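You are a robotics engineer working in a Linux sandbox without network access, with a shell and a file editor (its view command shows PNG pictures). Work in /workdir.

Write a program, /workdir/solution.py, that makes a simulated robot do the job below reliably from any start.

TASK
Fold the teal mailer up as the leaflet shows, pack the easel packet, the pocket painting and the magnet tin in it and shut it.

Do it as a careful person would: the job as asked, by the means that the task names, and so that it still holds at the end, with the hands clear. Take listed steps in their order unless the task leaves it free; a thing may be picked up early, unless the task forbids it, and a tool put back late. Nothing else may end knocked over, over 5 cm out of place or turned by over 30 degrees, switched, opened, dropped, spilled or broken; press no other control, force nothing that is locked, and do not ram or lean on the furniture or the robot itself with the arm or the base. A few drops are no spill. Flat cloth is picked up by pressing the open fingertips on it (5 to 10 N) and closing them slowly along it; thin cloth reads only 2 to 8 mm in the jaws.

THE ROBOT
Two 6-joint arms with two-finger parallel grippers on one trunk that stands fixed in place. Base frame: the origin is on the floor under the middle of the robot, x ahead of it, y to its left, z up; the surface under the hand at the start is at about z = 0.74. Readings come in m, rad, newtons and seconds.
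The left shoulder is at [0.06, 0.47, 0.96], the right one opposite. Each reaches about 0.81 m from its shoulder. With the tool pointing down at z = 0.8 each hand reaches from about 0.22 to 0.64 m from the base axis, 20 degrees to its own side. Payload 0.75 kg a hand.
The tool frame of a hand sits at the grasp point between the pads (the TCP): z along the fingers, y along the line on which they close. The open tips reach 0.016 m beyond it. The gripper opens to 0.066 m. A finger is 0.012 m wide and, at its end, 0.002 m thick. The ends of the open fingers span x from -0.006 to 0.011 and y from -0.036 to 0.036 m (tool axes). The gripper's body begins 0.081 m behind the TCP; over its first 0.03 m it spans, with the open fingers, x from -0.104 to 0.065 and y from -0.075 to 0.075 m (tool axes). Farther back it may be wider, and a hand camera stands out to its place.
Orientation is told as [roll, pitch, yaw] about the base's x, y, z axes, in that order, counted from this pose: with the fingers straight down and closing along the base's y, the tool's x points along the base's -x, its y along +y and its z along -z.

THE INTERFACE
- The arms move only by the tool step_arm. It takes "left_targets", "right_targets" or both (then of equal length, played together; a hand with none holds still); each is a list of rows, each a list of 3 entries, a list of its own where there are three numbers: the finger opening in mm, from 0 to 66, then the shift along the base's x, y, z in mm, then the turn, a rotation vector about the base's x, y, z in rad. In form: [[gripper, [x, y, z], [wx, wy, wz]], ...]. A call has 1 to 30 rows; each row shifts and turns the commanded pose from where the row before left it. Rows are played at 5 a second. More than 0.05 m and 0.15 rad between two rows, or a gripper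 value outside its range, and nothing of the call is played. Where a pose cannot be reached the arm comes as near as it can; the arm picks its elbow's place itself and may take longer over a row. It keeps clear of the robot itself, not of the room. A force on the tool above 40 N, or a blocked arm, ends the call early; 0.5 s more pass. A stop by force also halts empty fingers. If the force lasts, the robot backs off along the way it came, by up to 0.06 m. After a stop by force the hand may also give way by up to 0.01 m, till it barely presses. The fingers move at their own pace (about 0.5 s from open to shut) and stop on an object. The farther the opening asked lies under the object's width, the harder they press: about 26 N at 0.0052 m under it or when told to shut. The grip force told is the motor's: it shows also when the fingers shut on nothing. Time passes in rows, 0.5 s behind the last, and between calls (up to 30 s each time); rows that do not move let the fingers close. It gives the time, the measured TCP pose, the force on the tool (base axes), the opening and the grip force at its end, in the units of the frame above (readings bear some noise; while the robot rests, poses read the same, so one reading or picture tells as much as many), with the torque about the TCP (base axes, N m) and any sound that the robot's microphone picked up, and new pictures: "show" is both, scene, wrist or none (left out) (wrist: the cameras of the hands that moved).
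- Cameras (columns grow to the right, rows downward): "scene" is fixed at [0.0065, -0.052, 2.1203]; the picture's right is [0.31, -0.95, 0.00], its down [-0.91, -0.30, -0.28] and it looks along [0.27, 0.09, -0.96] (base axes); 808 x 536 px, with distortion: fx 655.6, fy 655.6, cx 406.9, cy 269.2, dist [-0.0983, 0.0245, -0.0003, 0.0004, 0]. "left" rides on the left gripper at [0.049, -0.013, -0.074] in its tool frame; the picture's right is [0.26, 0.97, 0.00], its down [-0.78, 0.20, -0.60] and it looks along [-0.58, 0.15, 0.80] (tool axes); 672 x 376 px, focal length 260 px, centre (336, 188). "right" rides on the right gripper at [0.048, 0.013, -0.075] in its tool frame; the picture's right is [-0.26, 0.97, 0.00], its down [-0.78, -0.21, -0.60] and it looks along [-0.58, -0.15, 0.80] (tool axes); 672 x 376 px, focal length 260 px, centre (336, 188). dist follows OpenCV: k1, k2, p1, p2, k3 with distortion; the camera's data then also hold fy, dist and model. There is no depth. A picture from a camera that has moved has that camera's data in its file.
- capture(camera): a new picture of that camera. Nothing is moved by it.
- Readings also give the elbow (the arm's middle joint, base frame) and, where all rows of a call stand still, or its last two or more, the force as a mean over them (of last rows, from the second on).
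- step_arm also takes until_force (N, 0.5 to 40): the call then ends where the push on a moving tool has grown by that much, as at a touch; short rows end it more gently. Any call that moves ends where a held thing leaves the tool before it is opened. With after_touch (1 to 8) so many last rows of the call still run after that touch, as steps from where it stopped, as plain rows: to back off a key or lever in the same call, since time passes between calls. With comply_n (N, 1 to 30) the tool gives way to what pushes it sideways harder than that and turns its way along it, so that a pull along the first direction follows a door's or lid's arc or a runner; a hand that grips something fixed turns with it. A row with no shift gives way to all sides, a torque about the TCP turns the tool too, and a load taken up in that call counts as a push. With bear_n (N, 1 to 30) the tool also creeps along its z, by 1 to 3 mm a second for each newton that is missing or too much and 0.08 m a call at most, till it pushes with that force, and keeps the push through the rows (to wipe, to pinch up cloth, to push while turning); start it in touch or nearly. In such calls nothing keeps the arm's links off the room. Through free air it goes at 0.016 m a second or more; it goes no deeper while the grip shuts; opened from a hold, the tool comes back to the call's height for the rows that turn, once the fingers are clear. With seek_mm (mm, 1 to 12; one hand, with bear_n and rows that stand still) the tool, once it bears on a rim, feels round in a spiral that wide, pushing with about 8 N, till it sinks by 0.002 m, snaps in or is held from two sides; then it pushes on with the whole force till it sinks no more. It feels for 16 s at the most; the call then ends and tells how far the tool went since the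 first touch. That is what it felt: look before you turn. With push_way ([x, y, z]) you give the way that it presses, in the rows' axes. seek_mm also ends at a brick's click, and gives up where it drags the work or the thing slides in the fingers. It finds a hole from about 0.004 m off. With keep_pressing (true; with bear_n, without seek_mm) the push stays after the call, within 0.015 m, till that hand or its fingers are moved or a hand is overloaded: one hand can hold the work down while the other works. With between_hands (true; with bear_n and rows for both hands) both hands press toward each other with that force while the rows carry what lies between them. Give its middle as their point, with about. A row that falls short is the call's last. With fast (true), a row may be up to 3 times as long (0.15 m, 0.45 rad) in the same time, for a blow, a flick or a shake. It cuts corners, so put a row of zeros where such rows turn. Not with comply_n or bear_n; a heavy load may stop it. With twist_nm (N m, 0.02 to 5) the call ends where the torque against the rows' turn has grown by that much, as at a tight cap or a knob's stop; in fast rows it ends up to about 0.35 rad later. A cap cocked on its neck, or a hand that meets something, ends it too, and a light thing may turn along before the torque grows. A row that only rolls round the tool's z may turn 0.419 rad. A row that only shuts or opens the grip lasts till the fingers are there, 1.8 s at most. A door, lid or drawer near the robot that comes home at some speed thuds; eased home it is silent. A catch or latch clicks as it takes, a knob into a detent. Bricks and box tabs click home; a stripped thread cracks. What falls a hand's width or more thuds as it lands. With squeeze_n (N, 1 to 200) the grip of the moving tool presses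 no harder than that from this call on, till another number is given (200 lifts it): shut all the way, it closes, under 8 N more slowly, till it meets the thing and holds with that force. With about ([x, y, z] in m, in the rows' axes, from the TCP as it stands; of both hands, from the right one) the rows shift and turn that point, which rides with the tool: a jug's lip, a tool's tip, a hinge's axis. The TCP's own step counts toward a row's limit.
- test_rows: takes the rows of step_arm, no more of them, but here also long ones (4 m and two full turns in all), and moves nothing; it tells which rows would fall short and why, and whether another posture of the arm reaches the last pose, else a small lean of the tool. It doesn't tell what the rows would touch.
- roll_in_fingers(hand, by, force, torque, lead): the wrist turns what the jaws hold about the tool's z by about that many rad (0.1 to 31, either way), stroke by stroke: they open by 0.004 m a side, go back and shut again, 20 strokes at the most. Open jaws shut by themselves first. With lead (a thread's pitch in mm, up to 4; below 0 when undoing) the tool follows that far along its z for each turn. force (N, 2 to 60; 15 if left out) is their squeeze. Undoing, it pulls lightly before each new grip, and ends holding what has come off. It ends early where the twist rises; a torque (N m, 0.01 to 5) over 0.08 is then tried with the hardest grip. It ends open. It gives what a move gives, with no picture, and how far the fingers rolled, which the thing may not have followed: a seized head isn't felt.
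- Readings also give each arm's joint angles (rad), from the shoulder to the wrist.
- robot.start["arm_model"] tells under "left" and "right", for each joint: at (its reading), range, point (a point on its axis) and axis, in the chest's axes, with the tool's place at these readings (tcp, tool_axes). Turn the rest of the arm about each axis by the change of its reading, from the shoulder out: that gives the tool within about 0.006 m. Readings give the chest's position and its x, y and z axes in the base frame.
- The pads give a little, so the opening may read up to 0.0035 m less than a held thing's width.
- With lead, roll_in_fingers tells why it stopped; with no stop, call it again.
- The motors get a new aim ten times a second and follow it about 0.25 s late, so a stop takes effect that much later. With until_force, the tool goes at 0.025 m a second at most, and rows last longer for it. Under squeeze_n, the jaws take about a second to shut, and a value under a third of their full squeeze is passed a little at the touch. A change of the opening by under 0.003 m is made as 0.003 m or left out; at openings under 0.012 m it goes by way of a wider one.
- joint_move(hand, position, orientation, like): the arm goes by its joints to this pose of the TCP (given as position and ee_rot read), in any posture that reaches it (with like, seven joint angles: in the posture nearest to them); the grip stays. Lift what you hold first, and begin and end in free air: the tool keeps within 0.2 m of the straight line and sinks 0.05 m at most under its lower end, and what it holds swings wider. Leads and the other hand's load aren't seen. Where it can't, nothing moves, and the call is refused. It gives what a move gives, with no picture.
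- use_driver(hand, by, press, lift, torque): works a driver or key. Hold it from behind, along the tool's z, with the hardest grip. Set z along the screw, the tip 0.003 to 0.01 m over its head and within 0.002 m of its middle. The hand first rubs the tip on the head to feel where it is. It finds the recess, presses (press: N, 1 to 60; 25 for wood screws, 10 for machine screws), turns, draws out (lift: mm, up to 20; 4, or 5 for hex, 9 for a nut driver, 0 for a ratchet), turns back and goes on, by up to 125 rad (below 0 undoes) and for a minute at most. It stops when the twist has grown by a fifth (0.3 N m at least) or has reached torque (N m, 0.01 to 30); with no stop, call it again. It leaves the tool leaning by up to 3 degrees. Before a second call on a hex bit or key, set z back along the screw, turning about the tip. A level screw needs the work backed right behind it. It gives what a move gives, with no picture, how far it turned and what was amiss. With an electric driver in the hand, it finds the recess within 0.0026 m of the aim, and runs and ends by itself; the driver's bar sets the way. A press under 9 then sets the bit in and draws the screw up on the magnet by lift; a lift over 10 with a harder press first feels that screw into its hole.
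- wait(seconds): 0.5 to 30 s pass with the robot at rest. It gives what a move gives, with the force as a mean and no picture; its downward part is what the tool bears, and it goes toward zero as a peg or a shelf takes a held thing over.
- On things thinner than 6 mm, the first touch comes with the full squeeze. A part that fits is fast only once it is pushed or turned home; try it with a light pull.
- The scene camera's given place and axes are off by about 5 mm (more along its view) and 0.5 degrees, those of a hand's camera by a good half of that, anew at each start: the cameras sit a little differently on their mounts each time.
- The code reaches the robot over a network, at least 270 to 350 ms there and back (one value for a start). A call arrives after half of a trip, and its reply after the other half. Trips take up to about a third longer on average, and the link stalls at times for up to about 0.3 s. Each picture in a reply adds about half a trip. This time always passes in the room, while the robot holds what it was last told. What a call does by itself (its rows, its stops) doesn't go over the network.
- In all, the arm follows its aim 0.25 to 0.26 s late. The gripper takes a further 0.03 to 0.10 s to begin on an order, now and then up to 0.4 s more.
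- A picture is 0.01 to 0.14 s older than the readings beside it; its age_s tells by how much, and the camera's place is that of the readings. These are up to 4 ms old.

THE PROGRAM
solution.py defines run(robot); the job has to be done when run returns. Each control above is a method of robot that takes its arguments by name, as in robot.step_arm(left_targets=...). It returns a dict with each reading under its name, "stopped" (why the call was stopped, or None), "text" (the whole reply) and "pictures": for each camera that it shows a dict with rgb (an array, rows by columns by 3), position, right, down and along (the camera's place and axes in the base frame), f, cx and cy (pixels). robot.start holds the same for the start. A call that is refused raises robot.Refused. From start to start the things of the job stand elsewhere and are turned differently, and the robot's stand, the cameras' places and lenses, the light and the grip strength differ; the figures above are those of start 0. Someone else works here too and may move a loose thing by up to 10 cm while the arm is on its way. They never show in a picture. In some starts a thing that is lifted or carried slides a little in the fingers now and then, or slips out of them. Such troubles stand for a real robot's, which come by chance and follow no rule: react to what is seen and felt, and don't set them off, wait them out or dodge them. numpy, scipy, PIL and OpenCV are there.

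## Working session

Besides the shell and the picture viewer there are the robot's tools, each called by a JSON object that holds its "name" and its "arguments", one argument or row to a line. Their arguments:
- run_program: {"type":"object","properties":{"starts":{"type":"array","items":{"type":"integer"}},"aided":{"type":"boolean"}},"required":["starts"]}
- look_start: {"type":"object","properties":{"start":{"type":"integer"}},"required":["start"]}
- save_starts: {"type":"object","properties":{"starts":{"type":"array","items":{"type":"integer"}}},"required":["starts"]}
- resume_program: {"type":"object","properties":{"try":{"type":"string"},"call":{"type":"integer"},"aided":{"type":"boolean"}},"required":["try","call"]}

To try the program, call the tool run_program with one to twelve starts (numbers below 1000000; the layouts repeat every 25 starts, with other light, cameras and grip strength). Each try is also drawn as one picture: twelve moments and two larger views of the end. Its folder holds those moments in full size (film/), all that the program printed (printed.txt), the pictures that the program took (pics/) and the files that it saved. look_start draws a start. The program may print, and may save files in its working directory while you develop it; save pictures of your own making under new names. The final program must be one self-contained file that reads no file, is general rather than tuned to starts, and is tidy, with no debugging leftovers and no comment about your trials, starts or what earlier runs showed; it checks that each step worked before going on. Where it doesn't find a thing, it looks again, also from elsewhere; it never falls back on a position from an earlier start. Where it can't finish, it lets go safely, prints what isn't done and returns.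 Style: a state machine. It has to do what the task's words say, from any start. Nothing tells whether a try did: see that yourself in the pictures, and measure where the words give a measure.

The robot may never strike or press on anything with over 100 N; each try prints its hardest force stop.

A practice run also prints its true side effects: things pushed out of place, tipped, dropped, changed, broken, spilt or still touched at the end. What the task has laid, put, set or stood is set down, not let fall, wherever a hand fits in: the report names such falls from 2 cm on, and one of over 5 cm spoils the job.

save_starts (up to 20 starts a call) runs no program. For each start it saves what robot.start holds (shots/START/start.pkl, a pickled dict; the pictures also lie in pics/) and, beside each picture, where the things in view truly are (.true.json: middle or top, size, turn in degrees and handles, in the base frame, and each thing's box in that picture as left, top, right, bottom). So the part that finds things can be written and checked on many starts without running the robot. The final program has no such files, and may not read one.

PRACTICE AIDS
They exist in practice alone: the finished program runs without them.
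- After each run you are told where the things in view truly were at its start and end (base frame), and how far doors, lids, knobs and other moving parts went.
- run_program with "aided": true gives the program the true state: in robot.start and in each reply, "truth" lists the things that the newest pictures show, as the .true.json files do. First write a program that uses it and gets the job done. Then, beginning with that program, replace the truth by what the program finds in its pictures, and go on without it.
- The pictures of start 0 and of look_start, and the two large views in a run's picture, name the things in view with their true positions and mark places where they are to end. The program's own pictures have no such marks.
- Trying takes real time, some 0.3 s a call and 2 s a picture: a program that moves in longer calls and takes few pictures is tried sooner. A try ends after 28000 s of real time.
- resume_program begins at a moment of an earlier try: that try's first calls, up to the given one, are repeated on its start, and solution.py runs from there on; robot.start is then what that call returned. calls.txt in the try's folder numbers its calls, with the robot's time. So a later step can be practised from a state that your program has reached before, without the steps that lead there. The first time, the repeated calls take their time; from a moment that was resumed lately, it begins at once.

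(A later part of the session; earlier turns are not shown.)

```bash
cd /workdir && cat src/e_steps.py src/g_job.py e.py dev.py d.sh p.sh build.py
```

```text
# ----------------------------------------------------------------- folding

def pinch_ear(hand, lean, ear=90.0, point=(78, -119)):
    """Pinch the standing back ear; gives the way that holds it at any angle of the back wall."""
    def grip(wall, gap=0.0, rise=0.0):
        turn = ry(-wall) @ rx(90 - ear) @ tool(0, 0, lean + first - rise / 6)
        place = hand.on("back_ear", (*point, CARD / 2), back_ear=ear, back=wall)
        return Way(place - rise * turn[:, 2], turn, gap, (3, 0, 11))

    first = hand.angle("back")
    hand.look(grip(first, 50, 60), back=(first, 4))
    first = hand.angle("back")
    hand.go(grip(first, 50), speed=15)
    hand.go(grip(first))
    return grip


def slide(hand, goal):
    grip, wall = pinch_ear(hand, -5), hand.angle("back")
    hand.mailer.pose = frame(origin=(*goal, BOARD_Z))
    hand.go(grip(wall), speed=8)
    hand.go(grip(wall, 50))
    hand.look(grip(wall, 50, 60), back=(wall, 4))


def behind_front(hand, angle, push=0.0):
    """The way on which a finger drives the front wall: against its edge at first, later behind it."""
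    depth = np.interp(angle, [50, 75], [0, 14])
    place = hand.on("front", (depth - 123, -42, 0), front=angle)
    turn = tool(-90, np.interp(angle, [40, 90], [0, 25]), np.interp(angle, [45, 120], [-14, -8]))
    return Way(place, turn, 30, (3, depth / 10 - 16.4, 2 + depth), push * np.array([cos(angle), 0, -sin(angle)]))


def lift_front(hand):
    hand.look(READY)
    hand.go(Way((-120, -70, 70), tool(-70, 5, -5), 30))
    hand.lift_edge("front", (-123, -42), tool(-90, 0, -12), 44)
    hand.look(Way((-125, -60, 70), tool(-80, 5, -5), OPEN), front=(15, 10))


def raise_front(hand):
    first = hand.angle("front")
    start = moved(behind_front(hand, first), (-8, 0, 0))
    hand.go(moved(start, (0, 0, 25)), start, speed=15)
    hand.go(*[behind_front(hand, angle, np.interp(angle, [40, 60], [3, 0])) for angle in span(first, 100, 5)], speed=8)
    hand.pause(1)
    hand.look(behind_front(hand, 80), behind_front(hand, 60), Way((-105, -45, 45)), Way((-95, -70, 110), tool(-30, 10, 5), OPEN), front=(45, 20))


def crease_front(hand, last=148):
    first = hand.angle("front") - 10
    start = behind_front(hand, first)
    hand.go(moved(start, (0, 0, 35)), start)
    hand.go(*[behind_front(hand, angle) for angle in span(first, last)], speed=10)
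    hand.pause(7)
    hand.go(*[behind_front(hand, angle) for angle in span(last, 70, 18)], Way((-70, -60, 105)))
    hand.look(READY, front=(85, 15), front_ear=(-15, 10), **{hand.other.part("front ear"): (-15, 10)})


def fold_front_ear(hand, last=168):
    def way(angle):
        turn = tool(0, np.interp(angle, [20, 70, 120], [0, 22, 30]), np.interp(angle, [20, 70, 120], [-25, 0, 11]))
        return Way(hand.on("front_ear", (-65, -125, -3.5), front_ear=angle, front=84), turn, 0)

    first = hand.angle("front_ear")
    start = way(first - 30)
    hand.go(moved(start, start.turn[:, 2] * -85), start)
    hand.go(*map(way, span(first - 10, last)), speed=7)
    hand.pause(3)
    hand.go(*map(way, span(last, 60, 18)), Way((-20, -140, 100), tool(0, 15, 10)))
    hand.look(READY, front=(80, 6), front_ear=(95, 30))


def right_front(hand):
    def way(angle):
        return Way(hand.on("front", (-108, -62, -4.5), front=angle), tool(0, 12, -25), 0)

    first = hand.angle("front") - 14
    hand.go(moved(way(first), (-20, 0, 45)), way(first))
    hand.go(*map(way, span(first, 94)), speed=6)
    hand.pause(1.5)
    hand.go(way(75), moved(way(75), (-20, 0, 45)))
    hand.look(READY, front=(87, 6))


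def lift_side(hand):
    hand.look(Way((-20, -215, 90), tool(0, 12), OPEN))
    hand.lift_edge("inner", (0, -231.8), tool(0, 12), 54)
    hand.look(Way((-20, -225, 90), tool(0, 20), OPEN), inner=(15, 10))


def raise_side(hand):
    def way(outer, inner):
        place = hand.on("inner", (0, -200, 0), outer=outer, inner=inner)
        return Way(place, tool(0, np.interp(outer, [10, 70], [40, 32])), 50, (3, -25, 16))

    bent = hand.angle("inner") + 12
    hand.go(moved(way(0, 0), (0, -60, 45)), moved(way(0, 0), (0, -38, 6)), speed=20)
    hand.go(way(0, 8), *[way(outer, bent) for outer in span(0, 90)], speed=10)
    hand.pause(3)
    hand.go(*[way(outer, bent - 12) for outer in span(80, 25, 20)], Way((-10, -215, 110)))
    hand.look(Way((-50, -215, 150), tool(0, 20, 5), OPEN), outer=(40, 20), inner=(bent - 12, 6))


def hold_back(hand):
    grip = pinch_ear(hand, 46 - hand.angle("back"), 80, (109, -107))
    hand.go(*map(grip, span(hand.angle("back"), 90, 5)), grip(90)._replace(force=-10 * UP), speed=7)
    hand.mailer.angles.update({"back": 90, hand.part("back ear"): 80})


def roll_side(hand):
    gap, bent = 20.0, hand.angle("inner") + 8

    def way(outer, top=0.0):
        height = np.interp(outer + bent, [88, 100], [58, 0])
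        place = hand.on("inner", (-10, -173.5 - height, 0), outer=outer, top=top, inner=bent)
        thickness = np.interp(height, [0, 45, 58], [1.5, 19.5, 23])
        return Way(place, tool(180, np.interp(top, [40, 90], [17, 12]), -8), gap, (3, -gap / 2 - thickness, 16 - 0.93 * height))

    first = min(hand.angle("outer"), 88 - bent)
    hand.go(Way((-20, -215, 150), tool(90, 15), gap), moved(way(first), (0, -25, 70)), moved(way(first), (0, -25, 0)))
    hand.go(*map(way, span(first, 91, 5)), speed=10, show="wrist")
    for top in (30, 60, 90):
        hand.go(way(91, top - 15), way(91, top), speed=3, show="wrist")
    for z in (60, 50, 40, 25):
        hand.go(Way((-10, -89, z), tool(180, (z - 25) / 5, -8), gap, (3, gap / 2, 16)), speed=4, show="wrist")
        if hand.where()[2] > z + 15:
            raise Trouble("jam")
    hand.go(Way((-10, -85, 25), gap=0), show="wrist")


# --------------------------------------------------------------------- job

PARK = Way((330, -300, 960), tool(45, 5), OPEN, TCP)
SURVEY = [((300, -150, 900), tool(-10, 15)), ((370, -140, 850), tool(20, 45)), ((320, -220, 855), tool(75, 0, -10)),
          ((420, -90, 870), tool(95, 25, 15)), ((480, -230, 915), tool(125, 20)), ((400, -130, 885), tool(175, 25, -10))]


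class Job:
    def __init__(self, robot):
        self.rig, self.mailer = Rig(robot), Mailer()

    def hand(self, side):
        return Hand(self.rig, self.mailer, side)

    def survey(self):
        sightings, pose = [], None
        for side in NAME:
            way = placed(PARK, side)
            self.rig.jump(side, frame(way.turn, way.place))
        for side in NAME:
            for place, turn in SURVEY:
                shift = np.zeros(3) if pose is None else (pose[:3, 3] - [335, 0, BOARD_Z]) * 0.4
                self.rig.move({side: [placed(Way(place, turn, OPEN, TCP), side, frame(origin=shift))]}, 45, "wrist")
                view = self.hand(side).view()
                guess = search_blank(view)
                fit = None if guess is None else fit_blank(view, guess)
                if fit:
                    pose = guess
                    sightings.append((view, *fit))
            self.rig.move({side: [placed(PARK, side)]}, 45)
        self.mailer.pose, miss = calibrate(sightings, pose)
def experiment(job,L,R):
    T=tool(180,0,-8)
    def go(*w,**k):
        try: R.go(*w,**k)
        except Trouble: pass
        print(truth('RT'),truth('RI'),job.rig.reply['right_gripper_force'])
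    go(Way((-10,-84.5,15),T,0),Way(None),Way(None),Way(None),speed=2,squeeze_n=5)
    go(Way((-10,-84.5,7),T,0,force=-5*UP),speed=2)
    go(Way(None,gap=25)); go(Way((-10,-84.5,35)))
    go(Way(None,gap=0),squeeze_n=9)
    go(Way((-10,-84.5,15),T,0,force=-8*UP),speed=2)
    go(Way(None,gap=30),squeeze_n=200,show='wrist')


# ======================= development harness (not part of the final program)
import pickle, base64, zlib, traceback, sys
np.set_printoptions(suppress=True,linewidth=220,precision=1)
SH={'front wall':'F','back wall':'B','lid':'Lid','tuck flap':'T','left outer wall':'LO','left wall top':'LT','left inner wall':'LI','right outer wall':'RO','right wall top':'RT','right inner wall':'RI','left front ear':'LFe','left back ear':'LBe','right front ear':'RFe','right back ear':'RBe','left lid wing':'LW','right lid wing':'RW'}
DEV={'n':0,'log':[],'job':None,'quiet':False}
def I3(v): return '('+','.join(str(int(round(x))) for x in v)+')'
def truth_line(r):
    o=''
    for t in r.get('truth',[]):
        if t['name']=='teal mailer': o=f"M{I3(np.array(t['centre'][:2])*1000)}y{t['yaw']+90:.0f}"+(f" TILT{t['tilt']} " if t['tilt'] else ' ')+o
        if 'now' in t and abs(t['now']-DEV.setdefault('last',{}).get(t['name'],0))>1.4: o+=f"{SH[t['name'][12:]]}={t['now']:.0f} "; DEV['last'][t['name']]=t['now']
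    return o
_call=Rig.call
def dev_call(self,control,**a):
    DEV['n']+=1
    r=_call(self,control,**a); job=DEV['job']; s=''
    P=np.eye(4) if job.mailer.pose is None else inverse(job.mailer.pose)
    for side,arm in self.arms.items():
        if arm.name+'_targets' in a or a.get('hand')==arm.name:
            p=carry(P@arm.true_pose(),TIP); s+=f" {arm.name[0]}{I3(p)} e{I3(p-carry(P@arm.true_pose(arm.aimed),TIP))} F{I3(arm.force)} g{arm.gap:.1f}"
    ex=[l for l in r['text'].split('\n') if not l.startswith(('left_','right_','time','chest','left joints','right joints','stops so','picture')) and l.strip()]
    if not DEV['quiet'] or r['stopped']: print(DEV['n'],f"t{r['time']:.0f}"+s,'|',truth_line(r),ex or '')
    DEV['log'].append(dict(n=DEV['n'],control=control,args=a,reply=r,state=snapshot()))
    return r
Rig.call=dev_call
AB={k:''.join(w[0].upper() for w in k.split()) for k in CREASES}; AB.update(lid='Lid',flap='T')
_track=track
def track(views,pose,angles,doubt):
    if DEV.get('dry'): return pose,angles,dict.fromkeys(doubt,0.5)
    pose2,a,d=_track(views,pose,angles,doubt); T={t['name'][12:]:t['now'] for t in DEV['job'].rig.reply.get('truth',[]) if 'now' in t}
    DEV['log'][-1]['track']=(pose,dict(angles),doubt)
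    def tr(c): return next((f"[{v:.0f}]" for k,v in T.items() if SH[k].upper()==AB[c].upper() and abs(v-a[c])>3),'')
    print('   see',I3(pose2[:2,3])+f"y{yaw_of(pose2):.0f}",*[f"{AB[c]}={a[c]:.0f}"+(f"~{d[c]:.0f}" if d[c]>2.5 else '')+tr(c) for c in CREASES if doubt[c]>3 or tr(c)])
    return pose2,a,d
def snapshot():
    job=DEV['job']
    return pickle.dumps(dict(n=DEV['n'],job={**job.mailer.__dict__,**{k:v for k,v in job.__dict__.items() if k not in ('rig','mailer')}},arms={k:v.__dict__ for k,v in job.rig.arms.items()}))
def checkpoint(name):
    open(f'ck_{name}.pkl','wb').write(snapshot()); print('== checkpoint',name,'call',DEV['n'])
def wait(t): DEV['job'].rig.call('wait',seconds=t)
def run(robot):
    if STATE is None: job=Job(robot)
    else:
        st=pickle.loads(zlib.decompress(base64.b64decode(STATE))); job=Job.__new__(Job); job.__dict__.update(st['job']); DEV['n']=st['n']
        job.mailer=Mailer(); job.mailer.pose=job.__dict__.pop('pose'); job.mailer.angles=job.__dict__.pop('angles')
        job.rig=Rig.__new__(Rig); job.rig.robot=robot; job.rig.reply=robot.start; job.rig.arms={}
        for k,d in st['arms'].items():
            job.rig.arms[k]=Arm.__new__(Arm); job.rig.arms[k].__dict__.update(d)
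    DEV['job']=job
    try: experiment(job,job.hand(LEFT),job.hand(RIGHT))
    except Exception: print(*[f'{f.name}:{f.line[:60]}' for f in traceback.extract_tb(sys.exc_info()[2])[1:4]],repr(sys.exc_info()[1]),sep='\n')
    pickle.dump(DEV['log'],open('log.pkl','wb'))
    if not DEV.get('dry'): print(' '*2000+'.')
def truth(name):
    if DEV.get("dry"): return 50
    for t in DEV['job'].rig.reply.get('truth',[]):
        if SH.get(t['name'][12:])==name: return t['now']
#!/bin/bash
python build.py e.py $1 $2 && python dry.py | grep -v 'ro-\?[0-9.]* $' | sed "s/'//g; s/right /r/g; s/left /l/g" | cut -c1-200
#!/bin/bash
d=$(ls -d runs/${1:-}* | tail -1); echo $d; grep -v '^\s*$' $d/printed.txt | grep -v '^ *\.$' | cut -c1-${2:-190}
# build.py exp.py [run_number checkpoint|call]  -> solution.py ;  build.py  -> final
import sys,glob,base64,zlib,pickle
def state(run,ck):
    d=glob.glob(f'runs/{run}*'); assert len(d)==1,d
    if ck.isdigit(): b=[e['state'] for e in pickle.load(open(d[0]+'/log.pkl','rb')) if e['n']==int(ck)][0]
    else: b=open(f'{d[0]}/ck_{ck}.pkl','rb').read()
    print('resume',d[0][5:],'call',pickle.loads(b)['n']); return b
if __name__=='__main__':
    src=''.join(open(f).read() for f in sorted(glob.glob('src/*.py')))
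    if len(sys.argv)>1:
        st=base64.b64encode(zlib.compress(state(*sys.argv[2:4]))).decode() if len(sys.argv)>2 else None
        src+=open('dev.py').read()+f'STATE={st!r}\n'+open(sys.argv[1]).read()
    compile(src,'solution.py','exec'); open('solution.py','w').write(src)
```

```bash
cd /workdir && cat src/c_vision.py dry.py
```

```text
# ----------------------------------------------------------------- cameras

class View:
    """A picture of a hand's camera, with the arm's state when it was taken."""

    def __init__(self, picture, arm):
        self.arm, self.q, self.gap = arm, arm.q, arm.gap
        self.rgb, self.f = picture["rgb"], picture["f"]
        self.centre = np.array([picture["cx"], picture["cy"]]) - 0.5
        axes = spin(spin_of(np.array([picture[key] for key in ("right", "down", "along")]).T))
        self.mount = inverse(arm.reading) @ frame(axes, np.array(picture["position"]) * 1000)

    def pose(self, errors=None):
        errors = self.arm.errors if errors is None else errors
        return self.arm.true_pose(self.q, errors) @ self.mount @ nudge(errors[12:])

    def pixels(self, points):
        """The pixels of points that are given in the camera's frame."""
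        return points[..., :2] / np.maximum(points[..., 2:], 1.0) * self.f + self.centre

    def smooth(self):
        return cv2.GaussianBlur(self.rgb.astype(np.float32), (0, 0), 0.7)


def sample(image, pixels):
    pixels = np.clip(pixels, -9, 9999).astype(np.float32)
    return cv2.remap(image, pixels[..., 0], pixels[..., 1], cv2.INTER_LINEAR)


def is_teal(rgb):
    red, green, blue = rgb[..., 0], rgb[..., 1], rgb[..., 2]
    return np.minimum(green, blue * 1.25) - red > 0.09 * (red + green + blue + 15)


def is_wood(rgb):
    red, green, blue = rgb[..., 0], rgb[..., 1], rgb[..., 2]
    return (red - blue > 0.07 * (red + green + blue + 15)) & (red > 55)


def blank_edges(step=3.0):
    """Points along the flat blank's outline and its outward normals there."""
    points, normals = [], []
    for a, b in zip(BLANK, np.roll(BLANK, -1, 0)):
        length, along = np.linalg.norm(b - a), unit(b - a)
        for distance in np.arange(2.5, length - 2.5, step) if length > 8 else ():
            points.append(a + along * distance)
            normals.append((along[1], -along[0], 0))
    return np.array(points), np.array(normals)


def search_blank(view):
    """Where the flat blank roughly lies in a view, by trying all places and turns."""
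    cell, corner = 5.0, np.array([-200.0, -700.0])
    x, y = np.meshgrid(np.arange(240) * cell + corner[0], np.arange(280) * cell + corner[1], indexing="ij")
    rgb = sample(view.smooth(), view.pixels(carry(inverse(view.pose()), np.dstack([x, y, 0 * x + BOARD_Z]))))
    votes = is_teal(rgb).astype(np.float32) - is_wood(rgb)
    best = (0.0, None)
    for yaw in range(-30, 31, 2):
        shape = np.zeros((131, 131), np.float32)
        outline = BLANK @ rz(yaw)[:2, :2].T / cell + 65
        cv2.fillPoly(shape, [np.round(outline[:, ::-1] * 16).astype(np.int32)], 1.0, shift=4)
        _, score, _, (column, row) = cv2.minMaxLoc(cv2.matchTemplate(votes, shape / shape.sum(), cv2.TM_CCORR))
        if score > best[0]:
            best = (score, frame(rz(yaw), [*(corner + cell * (np.array([row, column]) + 65)), BOARD_Z]))
    return best[1] if best[0] > 0.15 else None


def fit_blank(view, guess):
    """The camera's pose in the flat blank's frame and a weight matrix for it, or None."""
    points, normals = blank_edges()
    image, camera = view.smooth(), inverse(guess) @ view.pose()
    for reach in (20, 14, 8, 4, 3):
        facing = ((camera[:2, 3] - points) * normals[:, :2]).sum(1) > 0
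        edge = np.c_[points, np.where(facing, 0, CARD)]
        seen = carry(inverse(camera), edge)
        pixels = view.pixels(seen)
        along = unit(view.pixels(carry(inverse(camera), edge + np.cross([0, 0, 0.1], normals))) - pixels)
        across = np.c_[-along[:, 1], along[:, 0]]
        offsets = np.arange(-reach - 5, reach + 5.1, 0.5)
        rgb = sample(image, pixels[:, None] + across[:, None] * offsets[:, None])
        teal, wood, slope = is_teal(rgb), is_wood(rgb), np.gradient(rgb[..., 0], axis=1)
        score = slope[:, 10:-10] * (teal[:, :-20] | teal[:, 5:-15]) * (wood[:, 15:-5] & wood[:, 18:-2])
        found = np.flatnonzero((score.max(1) > 3) & (seen[:, 2] > 30))
        if len(found) < 80:
            return None
        near = score[found].argmax(1)[:, None] + np.arange(7, 14)
        weight = np.maximum(slope[found[:, None], near], 0) ** 2
        hits = pixels[found] + across[found] * ((offsets[near] * weight).sum(1) / weight.sum(1))[:, None]

        def misses(six):
            moved = view.pixels(carry(inverse(nudge(six)), seen[found]))
            return np.r_[((moved - hits) * across[found]).sum(1), six * reach * np.repeat([0.01, 0.035], 3)]

        fit = least_squares(misses, np.zeros(6), loss="cauchy", f_scale=max(0.4, reach / 6), max_nfev=15)
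        camera = camera @ nudge(fit.x)
    if np.mean(abs(fit.fun) < 0.6) < 0.75:
        return None
    spread = np.linalg.inv(fit.jac.T @ fit.jac) * 0.25 + np.diag(np.repeat([0.3, 0.1], 3) ** 2)
    return camera, np.linalg.cholesky(np.linalg.inv(spread)).T


FINGER_EDGES = np.array([[(14.1, 14.7, -12.9), (8.3, 2.1, 16.3)], [(7.4, 0, 16), (-1.4, 0, 16)],
                         [(-1.4, 0, 16), (-18.3, 4.7, -30.3)]])


def fit_fingers(views):
    """A function that tells how badly a camera mount error fits the open fingers' outline."""
    view = views[0]
    image = cv2.GaussianBlur(np.percentile([v.rgb[..., 1] for v in views], 80, axis=0).astype(np.float32), (0, 0), 1)
    runs = np.repeat(FINGER_EDGES[:, 1] - FINGER_EDGES[:, 0], 10, 0)
    points = np.repeat(FINGER_EDGES[:, 0], 10, 0) + runs * np.tile(np.linspace(0.1, 0.9, 10), 3)[:, None]
    points = points + [0, view.gap / 2, 0]
    points, runs = np.r_[points, points * [1, -1, 1]], np.r_[runs, runs * [-1, 1, -1]]

    def project(six, what=points):
        return view.pixels(carry(inverse(view.mount @ nudge(six)), what))

    def misses(six):
        return ((project(six) - hits) * across).sum(1)

    shift = np.zeros(3)
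    for reach in (25, 16, 8, 4, 3):
        six = np.r_[shift, 0, 0, 0]
        along = unit(project(six, points + runs * 0.01) - project(six))
        across, offsets = np.c_[-along[:, 1], along[:, 0]], np.arange(-reach, reach, 0.25)
        slope = np.gradient(np.log(sample(image, project(six)[:, None] + across[:, None] * offsets[:, None]) + 60), axis=1)
        hits = project(six) + across * offsets[slope.argmax(1)][:, None]
        shift = least_squares(lambda s: misses(np.r_[s, 0, 0, 0]), shift, loss="cauchy", f_scale=reach / 4).x
    return misses


def calibrate(sightings, pose):
    """Fit both arms' errors and the blank's pose to (view, camera pose, weight) triples."""
    arms = {view.arm.side: view.arm for view, _, _ in sightings}
    fingers = {side: fit_fingers([v for v, _, _ in sightings if v.arm.side == side]) for side in arms}
    spread = np.array([0.7, 0.4, 0.4, 2, 2, 4, 2, 2, 2, 0.25, 0.25, 0.25, 3, 3, 3, 0.25, 0.25, 0.25])

    def unpack(x):
        return pose @ nudge([x[0], x[1], 0, 0, 0, x[2]]), dict(zip(arms, x[3:].reshape(-1, 18) * spread))

    def misses(x):
        blank, errors = unpack(x)
        parts = [share * weight @ nudge_of(inverse(blank @ camera) @ view.pose(errors[view.arm.side]))
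                 for share, (view, camera, weight) in zip(trust, sightings)]
        return np.concatenate(parts + [fingers[side](errors[side][12:]) * 0.3 for side in arms] + [x[3:]])

    x, trust = np.zeros(3 + 18 * len(arms)), np.ones(len(sightings))
    for _ in range(3):
        fit = least_squares(misses, x, x_scale=100.0, max_nfev=4)
        x, off = fit.x, np.linalg.norm(fit.fun[:6 * len(trust)].reshape(-1, 6), axis=1) / trust
        trust = np.minimum(1.0, 6.0 / off)
    blank, errors = unpack(x)
    for side, arm in arms.items():
        arm.errors = errors[side]
    return blank, np.median(off)


# ------------------------------------------------- tracking the folded card

def map_panels():
    """An image of the flat blank, 2 pixels a mm, that holds each panel's number."""
    image = np.full((1300, 1300), -1, np.float32)
    for index, panel in enumerate(PANELS.values()):
        cv2.fillPoly(image, [np.round((panel.outline * 2 + 650) * 16).astype(np.int32)], index, shift=4)
    return image


def trace_rims(step=4.0):
    """Points round each panel: its number, the point, the outward normal and whether the card is cut there."""
    rims = []
    for index, (name, panel) in enumerate(PANELS.items()):
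        joined = [i for i, other in enumerate(PANELS) if other == panel.parent or PANELS[other].parent == name]
        for a, b in zip(panel.outline, np.roll(panel.outline, -1, 0)):
            length, along = np.linalg.norm(b - a), unit(b - a)
            for distance in np.arange(2.5, length - 2, step):
                point, normal = a + along * distance, np.array([along[1], -along[0]])
                column, row = ((point + normal) * 2 + 650.5).astype(int)
                cut = PANEL_MAP[row, column] not in joined
                rims.append((index, [*(point + normal * (0 if cut else 1)), 0], [*normal, 0], cut))
    return [np.array(column) for column in zip(*rims)]


def hangs_on(name, other):
    return name is not None and (name == other or hangs_on(PANELS[name].parent, other))


PANEL_MAP = map_panels()
RIMS = trace_rims()
CREASES = list(PANELS)[1:]
MOVED_BY = np.array([[hangs_on(name, crease) for crease in CREASES] for name in PANELS])


class Sight:
    """Compares a view with the mailer's model."""

    def __init__(self, view):
        self.view, self.camera, self.image = view, view.pose(), view.smooth()
        self.votes = is_teal(self.image).astype(np.float32) - is_wood(self.image)
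        self.plain = abs(cv2.blur(self.votes, (5, 5))) > 0.9

    def pixels(self, points):
        return self.view.pixels(carry(inverse(self.camera), points))

    def first_card(self, poses, points):
        """How far beyond each point the ray to it first meets a panel."""
        eye = self.camera[:3, 3]
        starts = np.einsum("pj,pjk->pk", eye - poses[:, :3, 3], poses[:, :3, :3])[:, None]
        rays = unit(points - eye) @ poses[:, :3, :3]
        reach = (CARD * (starts[..., 2] > 0) - starts[..., 2]) / (rays[..., 2] + 1e-9)
        met = (starts + rays * reach[..., None])[..., :2] * 2 + 650.5
        column, row = np.moveaxis(np.clip(met, 0, 1299).astype(int), -1, 0)
        inside = (PANEL_MAP[row, column] == np.arange(len(poses))[:, None]) & (reach > 0)
        return np.where(inside, reach, np.inf).min(0) - np.linalg.norm(points - eye, axis=1)

    def edges(self, poses, reach):
        """The rim points where teal should end: panel, point, direction across and offset found (or nan)."""
        index, points, normals, cut = (np.concatenate([column, column]) for column in RIMS)
        turns, face = poses[index, :3, :3], np.repeat([1, -1], len(index) // 2)[:, None]
        points = np.einsum("nij,nj->ni", turns, points + (face > 0) * [0, 0, CARD]) + poses[index, :3, 3]
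        normals, faces = np.einsum("nij,nj->ni", turns, normals), turns[:, :, 2] * face
        sight, runs, pixels = unit(self.camera[:3, 3] - points), np.cross(faces, normals), self.pixels(points)
        strip = cut & ((sight * normals).sum(1) > 0.45)
        keep = np.flatnonzero((strip | ((sight * faces).sum(1) > 0)) & (abs(pixels - self.view.centre) < self.view.centre - 4).all(1))
        outward = 4 * unit(np.cross(runs, sight))[keep]
        keep = keep[(self.first_card(poses, points[keep]) > -2) & np.isfinite(self.first_card(poses, points[keep] - outward))
                    & (strip[keep] | np.isinf(self.first_card(poses, points[keep] + outward)))]
        if not len(keep):
            return index[keep], points[keep], pixels[keep], np.zeros(0)
        along = unit(self.pixels(points + 0.1 * runs) - pixels)[keep]
        across = np.c_[-along[:, 1], along[:, 0]]
        return index[keep], points[keep], across, teal_ends(self.image, pixels[keep], across, reach)

    def score(self, poses):
        """How well the panels cover what is teal, and how many of their edges are found or plainly missing."""
        shape = np.zeros(self.votes.shape, np.uint8)
        for pose, panel in zip(poses, PANELS.values()):
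            corners = self.pixels(carry(pose, np.insert(panel.outline, 2, CARD / 2, axis=1)))
            cv2.fillPoly(shape, [np.clip(corners, -9999, 9999).round().astype(np.int32)], 1)
        _, points, _, offsets = self.edges(poses, 3)
        cells, found = self.pixels(points).astype(int), np.isfinite(offsets)
        missing = ~found & self.plain[cells[:, 1], cells[:, 0]]
        found, missing = (len(np.unique(cells[which] // 5 @ [1, 1000])) for which in (found, missing))
        return (self.votes * shape).sum() / 30 + found - missing

    def equations(self, poses, reach):
        """The edges' offsets, and how they change with the mailer's x, y, yaw and crease angles."""
        index, points, across, offsets = self.edges(poses, reach)
        found = np.isfinite(offsets)
        index, points, across = index[found], points[found], across[found]
        moves = [np.tile(axis, (len(points), 1)) for axis in poses[0, :3, :2].T]
        moves.append(np.radians(np.cross([0, 0, 1], points - poses[0, :3, 3])))
        for k, (pose, crease) in enumerate(zip(poses[1:], CREASES)):
            axis, pivot = pose[:3, :2] @ PANELS[crease].axis, carry(pose, [*PANELS[crease].pivot, CARD / 2])
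            moves.append(np.radians(np.cross(axis, points - pivot)) * MOVED_BY[index, k, None])
        return ((self.pixels(points + 0.1 * np.array(moves)) - self.pixels(points)) * across).sum(2).T * 10, offsets[found]


def teal_ends(image, pixels, across, reach):
    """How far from each pixel teal turns into wood or cut card, or nan."""
    offsets = np.arange(-reach - 3, reach + 3.1, 0.5)
    rgb = sample(image, pixels[:, None] + across[:, None] * offsets[:, None])
    slope = np.gradient(rgb[..., 0] - 0.35 * rgb[..., 1], axis=1)
    teal, wood = is_teal(rgb), is_wood(rgb)
    score = slope[:, 6:-6] * (teal[:, :-12] | teal[:, 2:-10]) * (wood[:, 8:-4] | wood[:, 11:-1])
    near = score.argmax(1)[:, None] + np.arange(3, 10)
    weight = np.maximum(np.take_along_axis(slope, near, 1), 1e-3) ** 2
    return np.where(score.max(1) > 2, (offsets[near] * weight).sum(1) / weight.sum(1), np.nan)


def stacked(pose, angles):
    return np.array(list(panel_poses(pose, angles).values()))


def track(views, pose, angles, doubt):
    """Fit the mailer's pose and crease angles; doubt holds how far off "pose" (mm) and each crease may be."""
    sights, angles = [Sight(view) for view in views], dict(angles)
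    spread = np.array([doubt["pose"], doubt["pose"], doubt["pose"] / 3] + [doubt[crease] for crease in CREASES])
    change = np.zeros(len(spread))

    def state(change):
        return (pose @ nudge([*change[:2], 0, 0, 0, change[2]]),
                {crease: angles[crease] + step for crease, step in zip(CREASES, change[3:])})

    def refine(reaches):
        for reach in reaches:
            poses = stacked(*state(change))
            jac, offsets = map(np.concatenate, zip(*[sight.equations(poses, reach) for sight in sights]))
            step = np.zeros(len(change))
            for _ in range(5):
                weighted = jac.T * 0.2 / (1 + ((offsets - jac @ step) / (reach / 3)) ** 2)
                known = weighted @ jac + np.diag(spread ** -2.0)
                step = np.linalg.solve(known, weighted @ offsets - change / spread ** 2)
            change[:] += step
        return np.sqrt(np.diag(np.linalg.inv(known)))

    strides = np.repeat([1.5, 0.5, 2.5], [2, 1, len(CREASES)])
    for scale in (2.5, 1.0):
        for k in np.flatnonzero(spread > 2 * strides):
            count = int(scale * spread[k] / strides[k])
            trials = change + np.outer(np.arange(-count, count + 1) * strides[k], np.eye(len(change))[k])
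            change = max(trials, key=lambda trial: sum(sight.score(stacked(*state(trial))) for sight in sights)
                         - 2 * (trial[k] / spread[k]) ** 2)
        left = refine((8, 5, 3))
    return (*state(change), {"pose": left[:2].max(), **dict(zip(CREASES, left[3:]))})
# kinematic dry run of solution.py (built with a STATE): reach + clearances per move
import sys,os
exec(open('/workdir/solution.py').read())
def boxpts(x,y,z,st=7):
    g=[np.linspace(a,b,max(2,int(abs(b-a)/st)+1)) for a,b in (x,y,z)]
    P=np.stack(np.meshgrid(*g,indexing='ij'),-1); m=np.zeros(P.shape[:3],bool); m[[0,-1]]=1; m[:,[0,-1]]=1; m[:,:,[0,-1]]=1
    return P[m]
def parts(side,gap):
    f=[]
    for z in np.arange(-10,-71,-5.):
        x0=np.interp(z,[-70,-55,-50,16],[-20,-20,-27,-1.4]); x1=np.interp(z,[-70,-55,-45,-33,16],[20,20,28,18,7.5])
        o=np.interp(z,[-70,-50,-29,16],[25,25,19.5,2]); i=np.interp(z,[-50,16],[6.5,0])
        f+=[(x,s*(gap/2+y),z) for x in np.linspace(x0,x1,5) for y in (i,(i+o)/2,o) for s in (1,-1)]
    return dict(fing=np.array(f),**BODY[side])
BODY={s:dict(rail=boxpts((-28,28),(-75,75),(-98,-72)),d405=boxpts((-115,-60),(-24,24),(-138,-92)),cam=boxpts((40,65),(-s*13-18,-s*13+18),(-95,-70)),wrist=boxpts((-30,30),(-30,30),(-220,-98),12)) for s in (1,-1)}
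def panel_dist(P,pose,outline):
    L=carry(inverse(pose),P); a=outline; b=np.roll(a,-1,0); d=b-a
    t=np.clip(((L[:,None,:2]-a)*d).sum(2)/(d*d).sum(1),0,1); e=np.linalg.norm(L[:,None,:2]-a-t[...,None]*d,axis=2).min(1)
    x,y=L[:,:1],L[:,1:2]; ins=(((a[:,1]>y)!=(b[:,1]>y))&(x<d[:,0]*(y-a[:,1])/(d[:,1]+1e-9)+a[:,0])).sum(1)%2==1
    return np.hypot(np.where(ins,0,e),np.maximum(abs(L[:,2]-1.45)-1.45,0)).min()
def dry_move(self,ways,speed=32.,show='none',**o):
    job=DEV['job'].mailer; C={s:self.arms[s].course(ways[s],speed) for s in ways}; n=max(map(len,C.values())); near={}; Q={s:[] for s in C}
    def note(k,d,lim):
        if d<lim: near[k]=min(near.get(k,99),round(float(d)))
    seq=DEV.pop('seq',None) or [job.angles]
    for i in range(n):
        PP=panel_poses(job.pose,seq[min(len(seq)-1,int((i+.5)/n*len(seq)))])
        for s in C: self.arms[s].row(*C[s][min(i,len(C[s])-1)]); self.arms[s].q=self.arms[s].aimed; self.arms[s].gap=self.arms[s].gap_aimed; Q[s].append(self.arms[s].q)
        G={s:{k:carry(a.true_pose(),v) for k,v in parts(s,a.gap_aimed).items()} for s,a in self.arms.items()}
        from scipy.spatial import cKDTree
        note('hands',cKDTree(np.vstack(list(G[1].values()))).query(np.vstack(list(G[-1].values())))[0].min(),35)
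        for s in C:
            for k,P in G[s].items():
                note(k+'/board',P[:,2].min()-BOARD_Z,8 if k=='fing' else 20); note(k+'/plate',np.maximum(P[:,0]-178,P[:,2]-836).min(),15)
                for name,p in PANELS.items():
                    if name not in DEV.get('skip',()): note(k+'/'+name,panel_dist(P,PP[name],p.outline),3 if k=='fing' else 10)
    DEV['n']+=1
    note('WRIST%',100*min(q[4] for s in C for q in Q[s]),33); note('ELBOW%',100*min(q[2] for s in C for q in Q[s]),55)
    import inspect; fn=[f.function for f in inspect.stack()]; fn=fn[fn.index('experiment')-1]
    DEV['rows']=DEV.get('rows',0)+n+4
    print(DEV['n'],fn,*[f"{NAME[s][0]}{carry(inverse(job.pose)@self.arms[s].true_pose(),TIP).round()} ro{Q[s][-1][5]:.1f}" for s in C],near or '')
    return self.reply
_on=Hand.on
def dry_on(self,name,point,**o):
    DEV.setdefault('seq',[]).append({**self.mailer.angles,**{self.part(k):v for k,v in o.items()}}); return _on(self,name,point,**o)
Hand.on=dry_on; Hand.view=lambda s: None
def dry_call(self,c,**a):
    for arm in self.arms.values(): arm.q=arm.aimed
    return self.reply
Rig.move=dry_move; Rig.call=dry_call; DEV['dry']=True
def checkpoint(n): print('==',n)
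class R: start=pickle.load(open('/workdir/shots/22/start.pkl','rb'))
if __name__=='__main__':
    os.chdir('/tmp'); run(R)
```

```bash
cd /workdir && sed -n 95,285p old_job.py; cat pv.py ov.py t5.py t4.py off.py
```

```text
    def pause(self, seconds):
        self.rig.call("wait", seconds=seconds)

    def lift(self, side, height=60.0):
        place = carry(inverse(self.pose) @ self.rig.arms[side].true_pose(), TIP)
        self.rig.move({side: [Way(carry(self.pose, place + (0, 0, height)))]}, 20)

    def fold_back_ear(self, side):
        ear, point, finger = "right back ear", (85, -123, 0), (3, -20, 16)

        def turn(angle):
            return tool(0, np.interp(angle, [60, 150], [40, 32]))

        self.go(side, Way((85, -148, 25), turn(0), 40, finger), Way((85, -146, 3), at=finger), speed=15)
        self.go(side, *self.arc(ear, point, 4, 155, turn, at=finger), speed=7, show="wrist")
        self.pause(3)
        self.go(side, *self.arc(ear, point, 155, 60, turn, at=finger)[::2], Way((85, -130, 80), at=finger), show="wrist")

    def look(self, pose=5.0, **doubts):
        """Update the mailer's state from the newest pictures; tells how well each part is known."""
        views = [self.view(side) for side in NAME if NAME[side] in self.rig.reply["pictures"]]
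        doubt = {**dict.fromkeys(CREASES, 1.5), "pose": pose, **doubts}
        self.pose, self.angles, doubt = track(views, self.pose, self.angles, doubt)
        return doubt

    def swing_back(self, side, target, lean, ear=90.0, point=(78, -119)):
        """Pinch the standing back ear and turn the back wall by it."""
        def grip(wall, gap, rise=0.0):
            turn = ry(-wall) @ rx(90 - ear) @ tool(0, 0, lean + self.angles["back"] - rise / 6)
            place = self.on("right back ear", (*point, CARD / 2), ear, back=wall)
            return Way(place - rise * turn[:, 2], turn, gap, (3, 0, 11))

        self.go(side, grip(self.angles["back"], 50, 60), show="wrist")
        self.look(back=4)
        first = self.angles["back"]
        self.go(side, grip(first, 50), speed=15)
        self.go(side, grip(first, 0))
        self.go(side, *[grip(wall, 0) for wall in np.linspace(first, target, 12)], speed=7, show="wrist")
        return grip

    def raise_back(self, side):
        for _ in range(3):
            first = self.angles["back"]
            lean = min(15, 5 + first / 2, 42 - first)
            target = min(88, first + lean + 47)
            grip = self.swing_back(side, target, lean)
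            self.pause(3)
            rest = 0.6 * (target - 20)
            self.go(side, *[grip(wall, 0) for wall in np.linspace(target, rest, 4)], speed=10)
            self.go(side, grip(rest, 50))
            self.go(side, grip(rest, 50, 60), Way((60, -130, 110), tool(0, 20, -10)), show="wrist")
            self.angles["back"] = rest
            self.look(back=8, lid=4)
            if self.angles["back"] > 35:
                return
        raise Trouble("the back wall does not stay up")

    def both(self, *ways, pose=None, **options):
        pose = self.pose if pose is None else pose
        return self.rig.move({side: [placed(way, side, pose) for way in ways] for side in NAME}, **options)

    def behind_front(self, angle, push=0.0):
        """The way on which a fingertip drives the front wall: against its edge at first, later behind it."""
        place = self.on("front", (np.interp(angle, [45, 100], [-123, -109]), -42, 1), angle)
        turn = tool(-90, np.interp(angle, [40, 90], [0, 25]), np.interp(angle, [10, 30, 45, 120], [-12, -3, -15, -8]))
        return Way(place, turn, 30, (3, -15, 16), push * np.array([cos(angle), 0, -sin(angle)]))

    def raise_front(self, side):
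        way, down = self.behind_front(0), np.array([0, 0, -3.0])
        before = way._replace(place=way.place - (8, 0, 0))
        self.hold(-side, (3, -30, CARD), tool(-90, 15), 60, 18)
        self.go(side, before._replace(place=before.place + (0, 0, 15)))
        self.go(side, before, before._replace(force=down), speed=6)
        self.go(side, way._replace(force=down + (2, 0, 0)), way._replace(force=down + (5, 0, 0)), way._replace(force=down + (8, 0, 0)), speed=3)
        self.go(side, self.behind_front(0, 8))
        self.go(side, *[self.behind_front(angle, 8) for angle in range(2, 31, 2)], speed=6)
        self.go(side, *[self.behind_front(angle, np.interp(angle, [30, 60], [8, 3])) for angle in range(32, 61, 3)], speed=6)
        self.go(side, *map(self.behind_front, range(68, 101, 8)), speed=10)
        self.pause(1)
        self.go(side, *map(self.behind_front, (80, 60)), Way((-105, -45, 45)), Way((-95, -70, 110), tool(-30, 10, 5)), show="wrist")
        self.angles["front"] = 50
        self.look(front=25)

    def crease_front(self, side, angle=148):
        self.hold(-side, (38, -30, CARD), tool(-90, 15), 24, 16)
        self.go(side, self.behind_front(45)._replace(place=(-130, -42, 60)), self.behind_front(45)._replace(place=(-120, -42, 32)))
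        self.go(side, *map(self.behind_front, np.linspace(75, angle, 10)), speed=10, show="wrist")
        self.pause(3)
        self.pause(4)
        self.go(side, *map(self.behind_front, np.linspace(140, 65, 5)), Way((-85, -60, 100)), Way((-50, -150, 100), tool(10, 15, 10)), show="wrist")
        self.angles["front"] = 90
        self.look(front=15, **{"left front ear": 10, "right front ear": 10})

    def fold_front_ear(self, side):
        ear, point = "right front ear", (-63, -125, -3.5)

        def turn(angle):
            return tool(0, np.interp(angle, [20, 70], [0, 25]), np.interp(angle, [20, 70, 120], [-25, 0, 11]))

        self.go(side, Way((-110, -140, 90), turn(0), 0), Way((-92, -122, 12)))
        self.go(side, *self.arc(ear, point, -25, 162, turn), speed=7, show="wrist")
        self.pause(3)
        self.go(side, *self.arc(ear, point, 162, 60, turn)[::2], Way((-20, -140, 100), tool(0, 15, 10), 60), show="wrist")
        self.angles[NAME[side] + " front ear"] = 90
        self.look(front=4, **{NAME[side] + " front ear": 36})

    def on_inner(self, point, outer, fold):
        """A point of the inner side wall; fold is the sum of the two creases at the wall's top."""
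        return self.on("right inner", point, fold / 2, **{"right outer": outer, "right top": fold / 2})

    def engage(self, side, way, inward):
        """Set a fingertip on the board and slide it against a flat panel's edge."""
        inward, down = np.array(inward), np.array([0, 0, -3.0])
        before = way._replace(place=way.place - 8 * inward)
        self.go(side, before._replace(place=before.place + (0, 0, 15)))
        self.go(side, before, before._replace(force=down), speed=6)
        self.go(side, *[way._replace(force=down + push * inward) for push in (2, 5, 8)], speed=3)
        self.go(side, way._replace(force=8 * inward))

    def raise_side(self, side):
        def way(angle):
            outer = np.interp(angle, [60, 140], [0, 85])
            place = self.on_inner((0, np.interp(angle, [50, 100], [-231.8, -218]), 1), outer, angle - outer)
            push = np.interp(angle, [30, 70], [8, 0]) * np.array([0, cos(angle), -sin(angle)])
            return Way(place, tool(0, np.interp(angle, [10, 30, 50, 100], [12, 3, 15, 30])), 30, (3, -15, 16), push)

        self.engage(side, way(0)._replace(force=(0, 0, 0)), (0, 1, 0))
        self.go(side, *map(way, range(2, 31, 2)), speed=6)
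        self.go(side, *map(way, range(32, 61, 4)), speed=6)
        self.go(side, *map(way, range(65, 101, 5)), speed=12)
        self.go(side, *map(way, range(105, 141, 5)), speed=12, show="wrist")
        self.pause(2)
        self.go(side, way(120), way(100), Way((0, -205, 95), gap=66), Way((0, -215, 150), tool(0, 15)), show="wrist")
        name = NAME[side]
        self.angles.update({name + " outer": 45, name + " top": 10, name + " inner": 10})
        self.look(**{name + " outer": 20, name + " inner": 10})

    def scoop_side(self, side):
        name = NAME[side]
        fold = self.angles[name + " top"] + self.angles[name + " inner"]

        def way(outer, fold):
            return Way(self.on_inner((0, -218, 0), outer, fold), tool(0, np.interp(outer, [10, 70], [40, 30])), 40, (3, -20, 16))

        self.go(side, way(0, 0)._replace(place=(0, -246, 60)), way(0, 0)._replace(place=(0, -240, 4)), speed=15)
        self.go(side, way(0, 4), *[way(outer, fold + 8) for outer in range(0, 71, 7)], speed=12)
        self.pause(2)
        self.go(side, way(45, fold), way(15, fold), Way((0, -230, 70), gap=66), Way((0, -215, 150), tool(0, 15)), show="wrist")
        self.angles[name + " outer"] = 35
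        self.look(**{name + " outer": 20, name + " inner": 10})

    def right_front(self, side):
        self.go(side, self.behind_front(60)._replace(place=(-100, -42, 95)), self.behind_front(60)._replace(place=(-95, -42, 50)))
        self.go(side, *map(self.behind_front, (70, 80, 93)), speed=8)
        self.pause(1)
        self.go(side, *map(self.behind_front, (80, 72)), Way((-65, -50, 110)), Way((-50, -150, 150), tool(10, 15, 10)), show="wrist")
        self.look(front=6)

    def slide(self, side, goal):
        wall = self.angles["back"]
        grip = self.swing_back(side, wall, -5)
        self.pose = frame(origin=(*goal, BOARD_Z))
        self.go(side, grip(wall, 0), speed=8)
        self.go(side, grip(wall, 50))
        self.go(side, grip(wall, 50, 60), show="wrist")
        self.look(back=4)

    def hold_back(self, side):
        grip = self.swing_back(side, 90, 46 - self.angles["back"], 80, (109, -107))
        self.go(side, grip(90, 0)._replace(force=(0, 0, -10)), show="wrist")
        self.angles["back"] = 90

    def roll_side(self, side):
        name, gap = NAME[side], 20.0
        first, bent = self.angles[name + " outer"], self.angles[name + " inner"] + 10

        def way(outer, top, inner):
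            place = self.on("right inner", (-10, -173.5, 0), inner, **{"right outer": outer, "right top": top})
            return Way(place, tool(180, np.interp(outer + top, [30, 70, 130, 180], [12, 17, 17, 12]), -8), gap, (3, -gap / 2 - 1, 16))

        start = Way(self.on("right inner", (-10, -232, 0)), tool(180, 10, -8), gap, (3, -gap / 2 - 10, -4))
        self.go(side, start._replace(place=start.place + (0, -15, 40)), start._replace(place=start.place + (0, -15, 0)))
        self.go(side, *[start._replace(place=self.on("right inner", (-10, -232, 0), bent, **{"right outer": outer})) for outer in (20, 30, 40, 50, 60)], speed=10)
        self.go(side, *[way(outer, 0, bent) for outer in (60, 70, 80, 90)], speed=10, show="wrist")
        for top in (30, 60, 90):
            self.go(side, *[way(91, t, bent) for t in (top - 15, top)], speed=3, show="wrist")
        for z in (60, 50, 40, 25):
            self.go(side, Way((-10, -89, z), tool(180, (z - 25) / 5, -8), gap, (3, gap / 2, 16)), speed=4, show="wrist")
        self.go(side, Way((-10, -85, 25), gap=12), show="wrist")
        self.go(side, Way(None, gap=0), show="wrist")
# pv.py run call[:cam] ... -> v/a.png
import sys,pickle,glob,cv2,numpy as np
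f=glob.glob(f'/workdir/runs/{sys.argv[1]}*/log.pkl')[0]; L={e['n']:e for e in pickle.load(open(f,'rb'))}
ims=[]
for a in sys.argv[2:]:
    n,*c=a.split(':'); P=L[int(n)]['reply']['pictures']
    for k in P:
        if c and k[0] not in c[0]: continue
        im=P[k]['rgb'].copy()
        if len(c)>1:
            x,y,w=map(int,c[1].split(',')); h=w*376//672; im=im[max(0,y-h//2):y+h//2,max(0,x-w//2):x+w//2]
        im=cv2.resize(im,(672,376),interpolation=cv2.INTER_CUBIC); cv2.putText(im,f'{n} {k}',(5,18),0,.6,(255,0,0),2); ims.append(im)
if len(ims)%2 and len(ims)>1: ims.append(ims[0]*0)
out=ims[0] if len(ims)==1 else np.vstack([np.hstack(ims[i:i+2]) for i in range(0,len(ims),2)])
cv2.imwrite('/workdir/v/a.png',out[...,::-1])
# ov.py run call[t] ... : overlay of the tracked state (next call's state) or truth (t)
exec(open('/workdir/off.py').read())
L=log(sys.argv[1]); T=truths(L); E={e['n']:e for e in L}; ims=[]
for a in sys.argv[2:]:
    n=int(a.strip('t'))
    j=arms_of(E.get(n+1,E[n]))[1]; P,A=j['pose'],j['angles']
    if 't' in a: A=T[n][1]
    ims+=[overlay(v,P,A,a) for v in views_of(E[n])]
sheet(ims)
exec(open('/workdir/off.py').read())
for r in sys.argv[2:]:
  for e in log(r):
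    T={tname(t['name']):t['now'] for t in e['reply'].get('truth',[]) if 'now' in t}
    print(e['n'],{k:v for k,v in T.items() if any(s in k for s in sys.argv[1].split(','))},[k for k in e['reply'] if not k.startswith(('left_','right_','chest','time','text','pict','truth','stopped'))])
exec(open('/workdir/dry.py').read().split("class R:")[0])
S=pickle.load(open('/workdir/shots/22/start.pkl','rb')); A=Arm(RIGHT,S); print(A.range.T, A.points, A.end[:3,3])
def q(p,T,c=(405,0),q0=None,at=TIP):
    P=frame(T,np.add(p,(*c,BOARD_Z))-T@np.array(at)); q0=A.q.copy()
    q0=A.solve(frame(tool(0),P[:3,3]*[.8,1,1]+[0,-100,0]),q0)[0]; q0[5]-=np.radians(((yaw_of(frame(T@DOWN))+115)%360)-115)
    qq,m=A.solve(P,q0); return np.r_[qq,m].round(2).tolist()
if __name__=='__main__':
  for p in [(-10,-215,160),(-10,-190,95),(-10,-120,125),(-10,-40,100),(-10,-30,72),(-10,-70,20)]:
    for l in (0,17,30,40): print(p,l,q(p,tool(180,l,-8),at=(3,-33,16)))
import pickle,time,glob,sys
exec(''.join(open(f).read() for f in sorted(glob.glob('/workdir/src/*.py'))))
np.set_printoptions(suppress=True,linewidth=200,precision=2)
def start(s): return pickle.load(open(f'/workdir/shots/{s%25}/start.pkl','rb'))
def log(n): 
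    f=glob.glob(f'/workdir/runs/{n}*/log.pkl'); assert len(f)==1,f
    return pickle.load(open(f[0],'rb'))
TN={'front wall':'front','back wall':'back','tuck flap':'flap'}
def tname(n):
    n=n[12:]; return TN.get(n,n.replace(' wall top',' top').replace(' wall','').replace('lid wing','wing'))
def arms_of(e):
    st=pickle.loads(e['state']); A={}
    for k,d in st['arms'].items(): A[k]=Arm.__new__(Arm); A[k].__dict__.update(d)
    return A,st['job']
def views_of(e):
    A,_=arms_of(e); return [View(e['reply']['pictures'][a.name],a) for a in A.values() if a.name in e['reply'].get('pictures',{})]
def truths(L,ang=None):
    """per call (pose, angles) from truth, carried forward"""
    ang=dict(ang or {c:arms_of(L[0])[1]['angles'][c] for c in CREASES}); pose=None; out={}
    for e in L:
        for t in e['reply'].get('truth',[]):
            if t['name']=='teal mailer': pose=frame(rz(t['yaw']+90),[*(np.array(t['centre'][:2])*1000),BOARD_Z])
            if 'now' in t: ang[tname(t['name'])]=t['now']
        out[e['n']]=(pose,dict(ang))
    return out
def overlay(view,pose,angles,txt=''):
    s=Sight(view); im=view.rgb.copy(); i,p,a,o=s.edges(stacked(pose,angles),3)
    for px,f in zip(s.pixels(p),np.isfinite(o)): cv2.circle(im,tuple((px*16).astype(int)),20,(255,255,0) if f else (255,0,0),-1,cv2.LINE_AA,4)
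    cv2.putText(im,txt,(5,18),0,.6,(255,0,255),2); return im
def sheet(ims,f='/workdir/v/a.png',n=2):
    ims=list(ims); n=min(n,len(ims)); ims+=[ims[0]*0]*(-len(ims)%n)
    cv2.imwrite(f,np.vstack([np.hstack(ims[i:i+n]) for i in range(0,len(ims),n)])[...,::-1])
```

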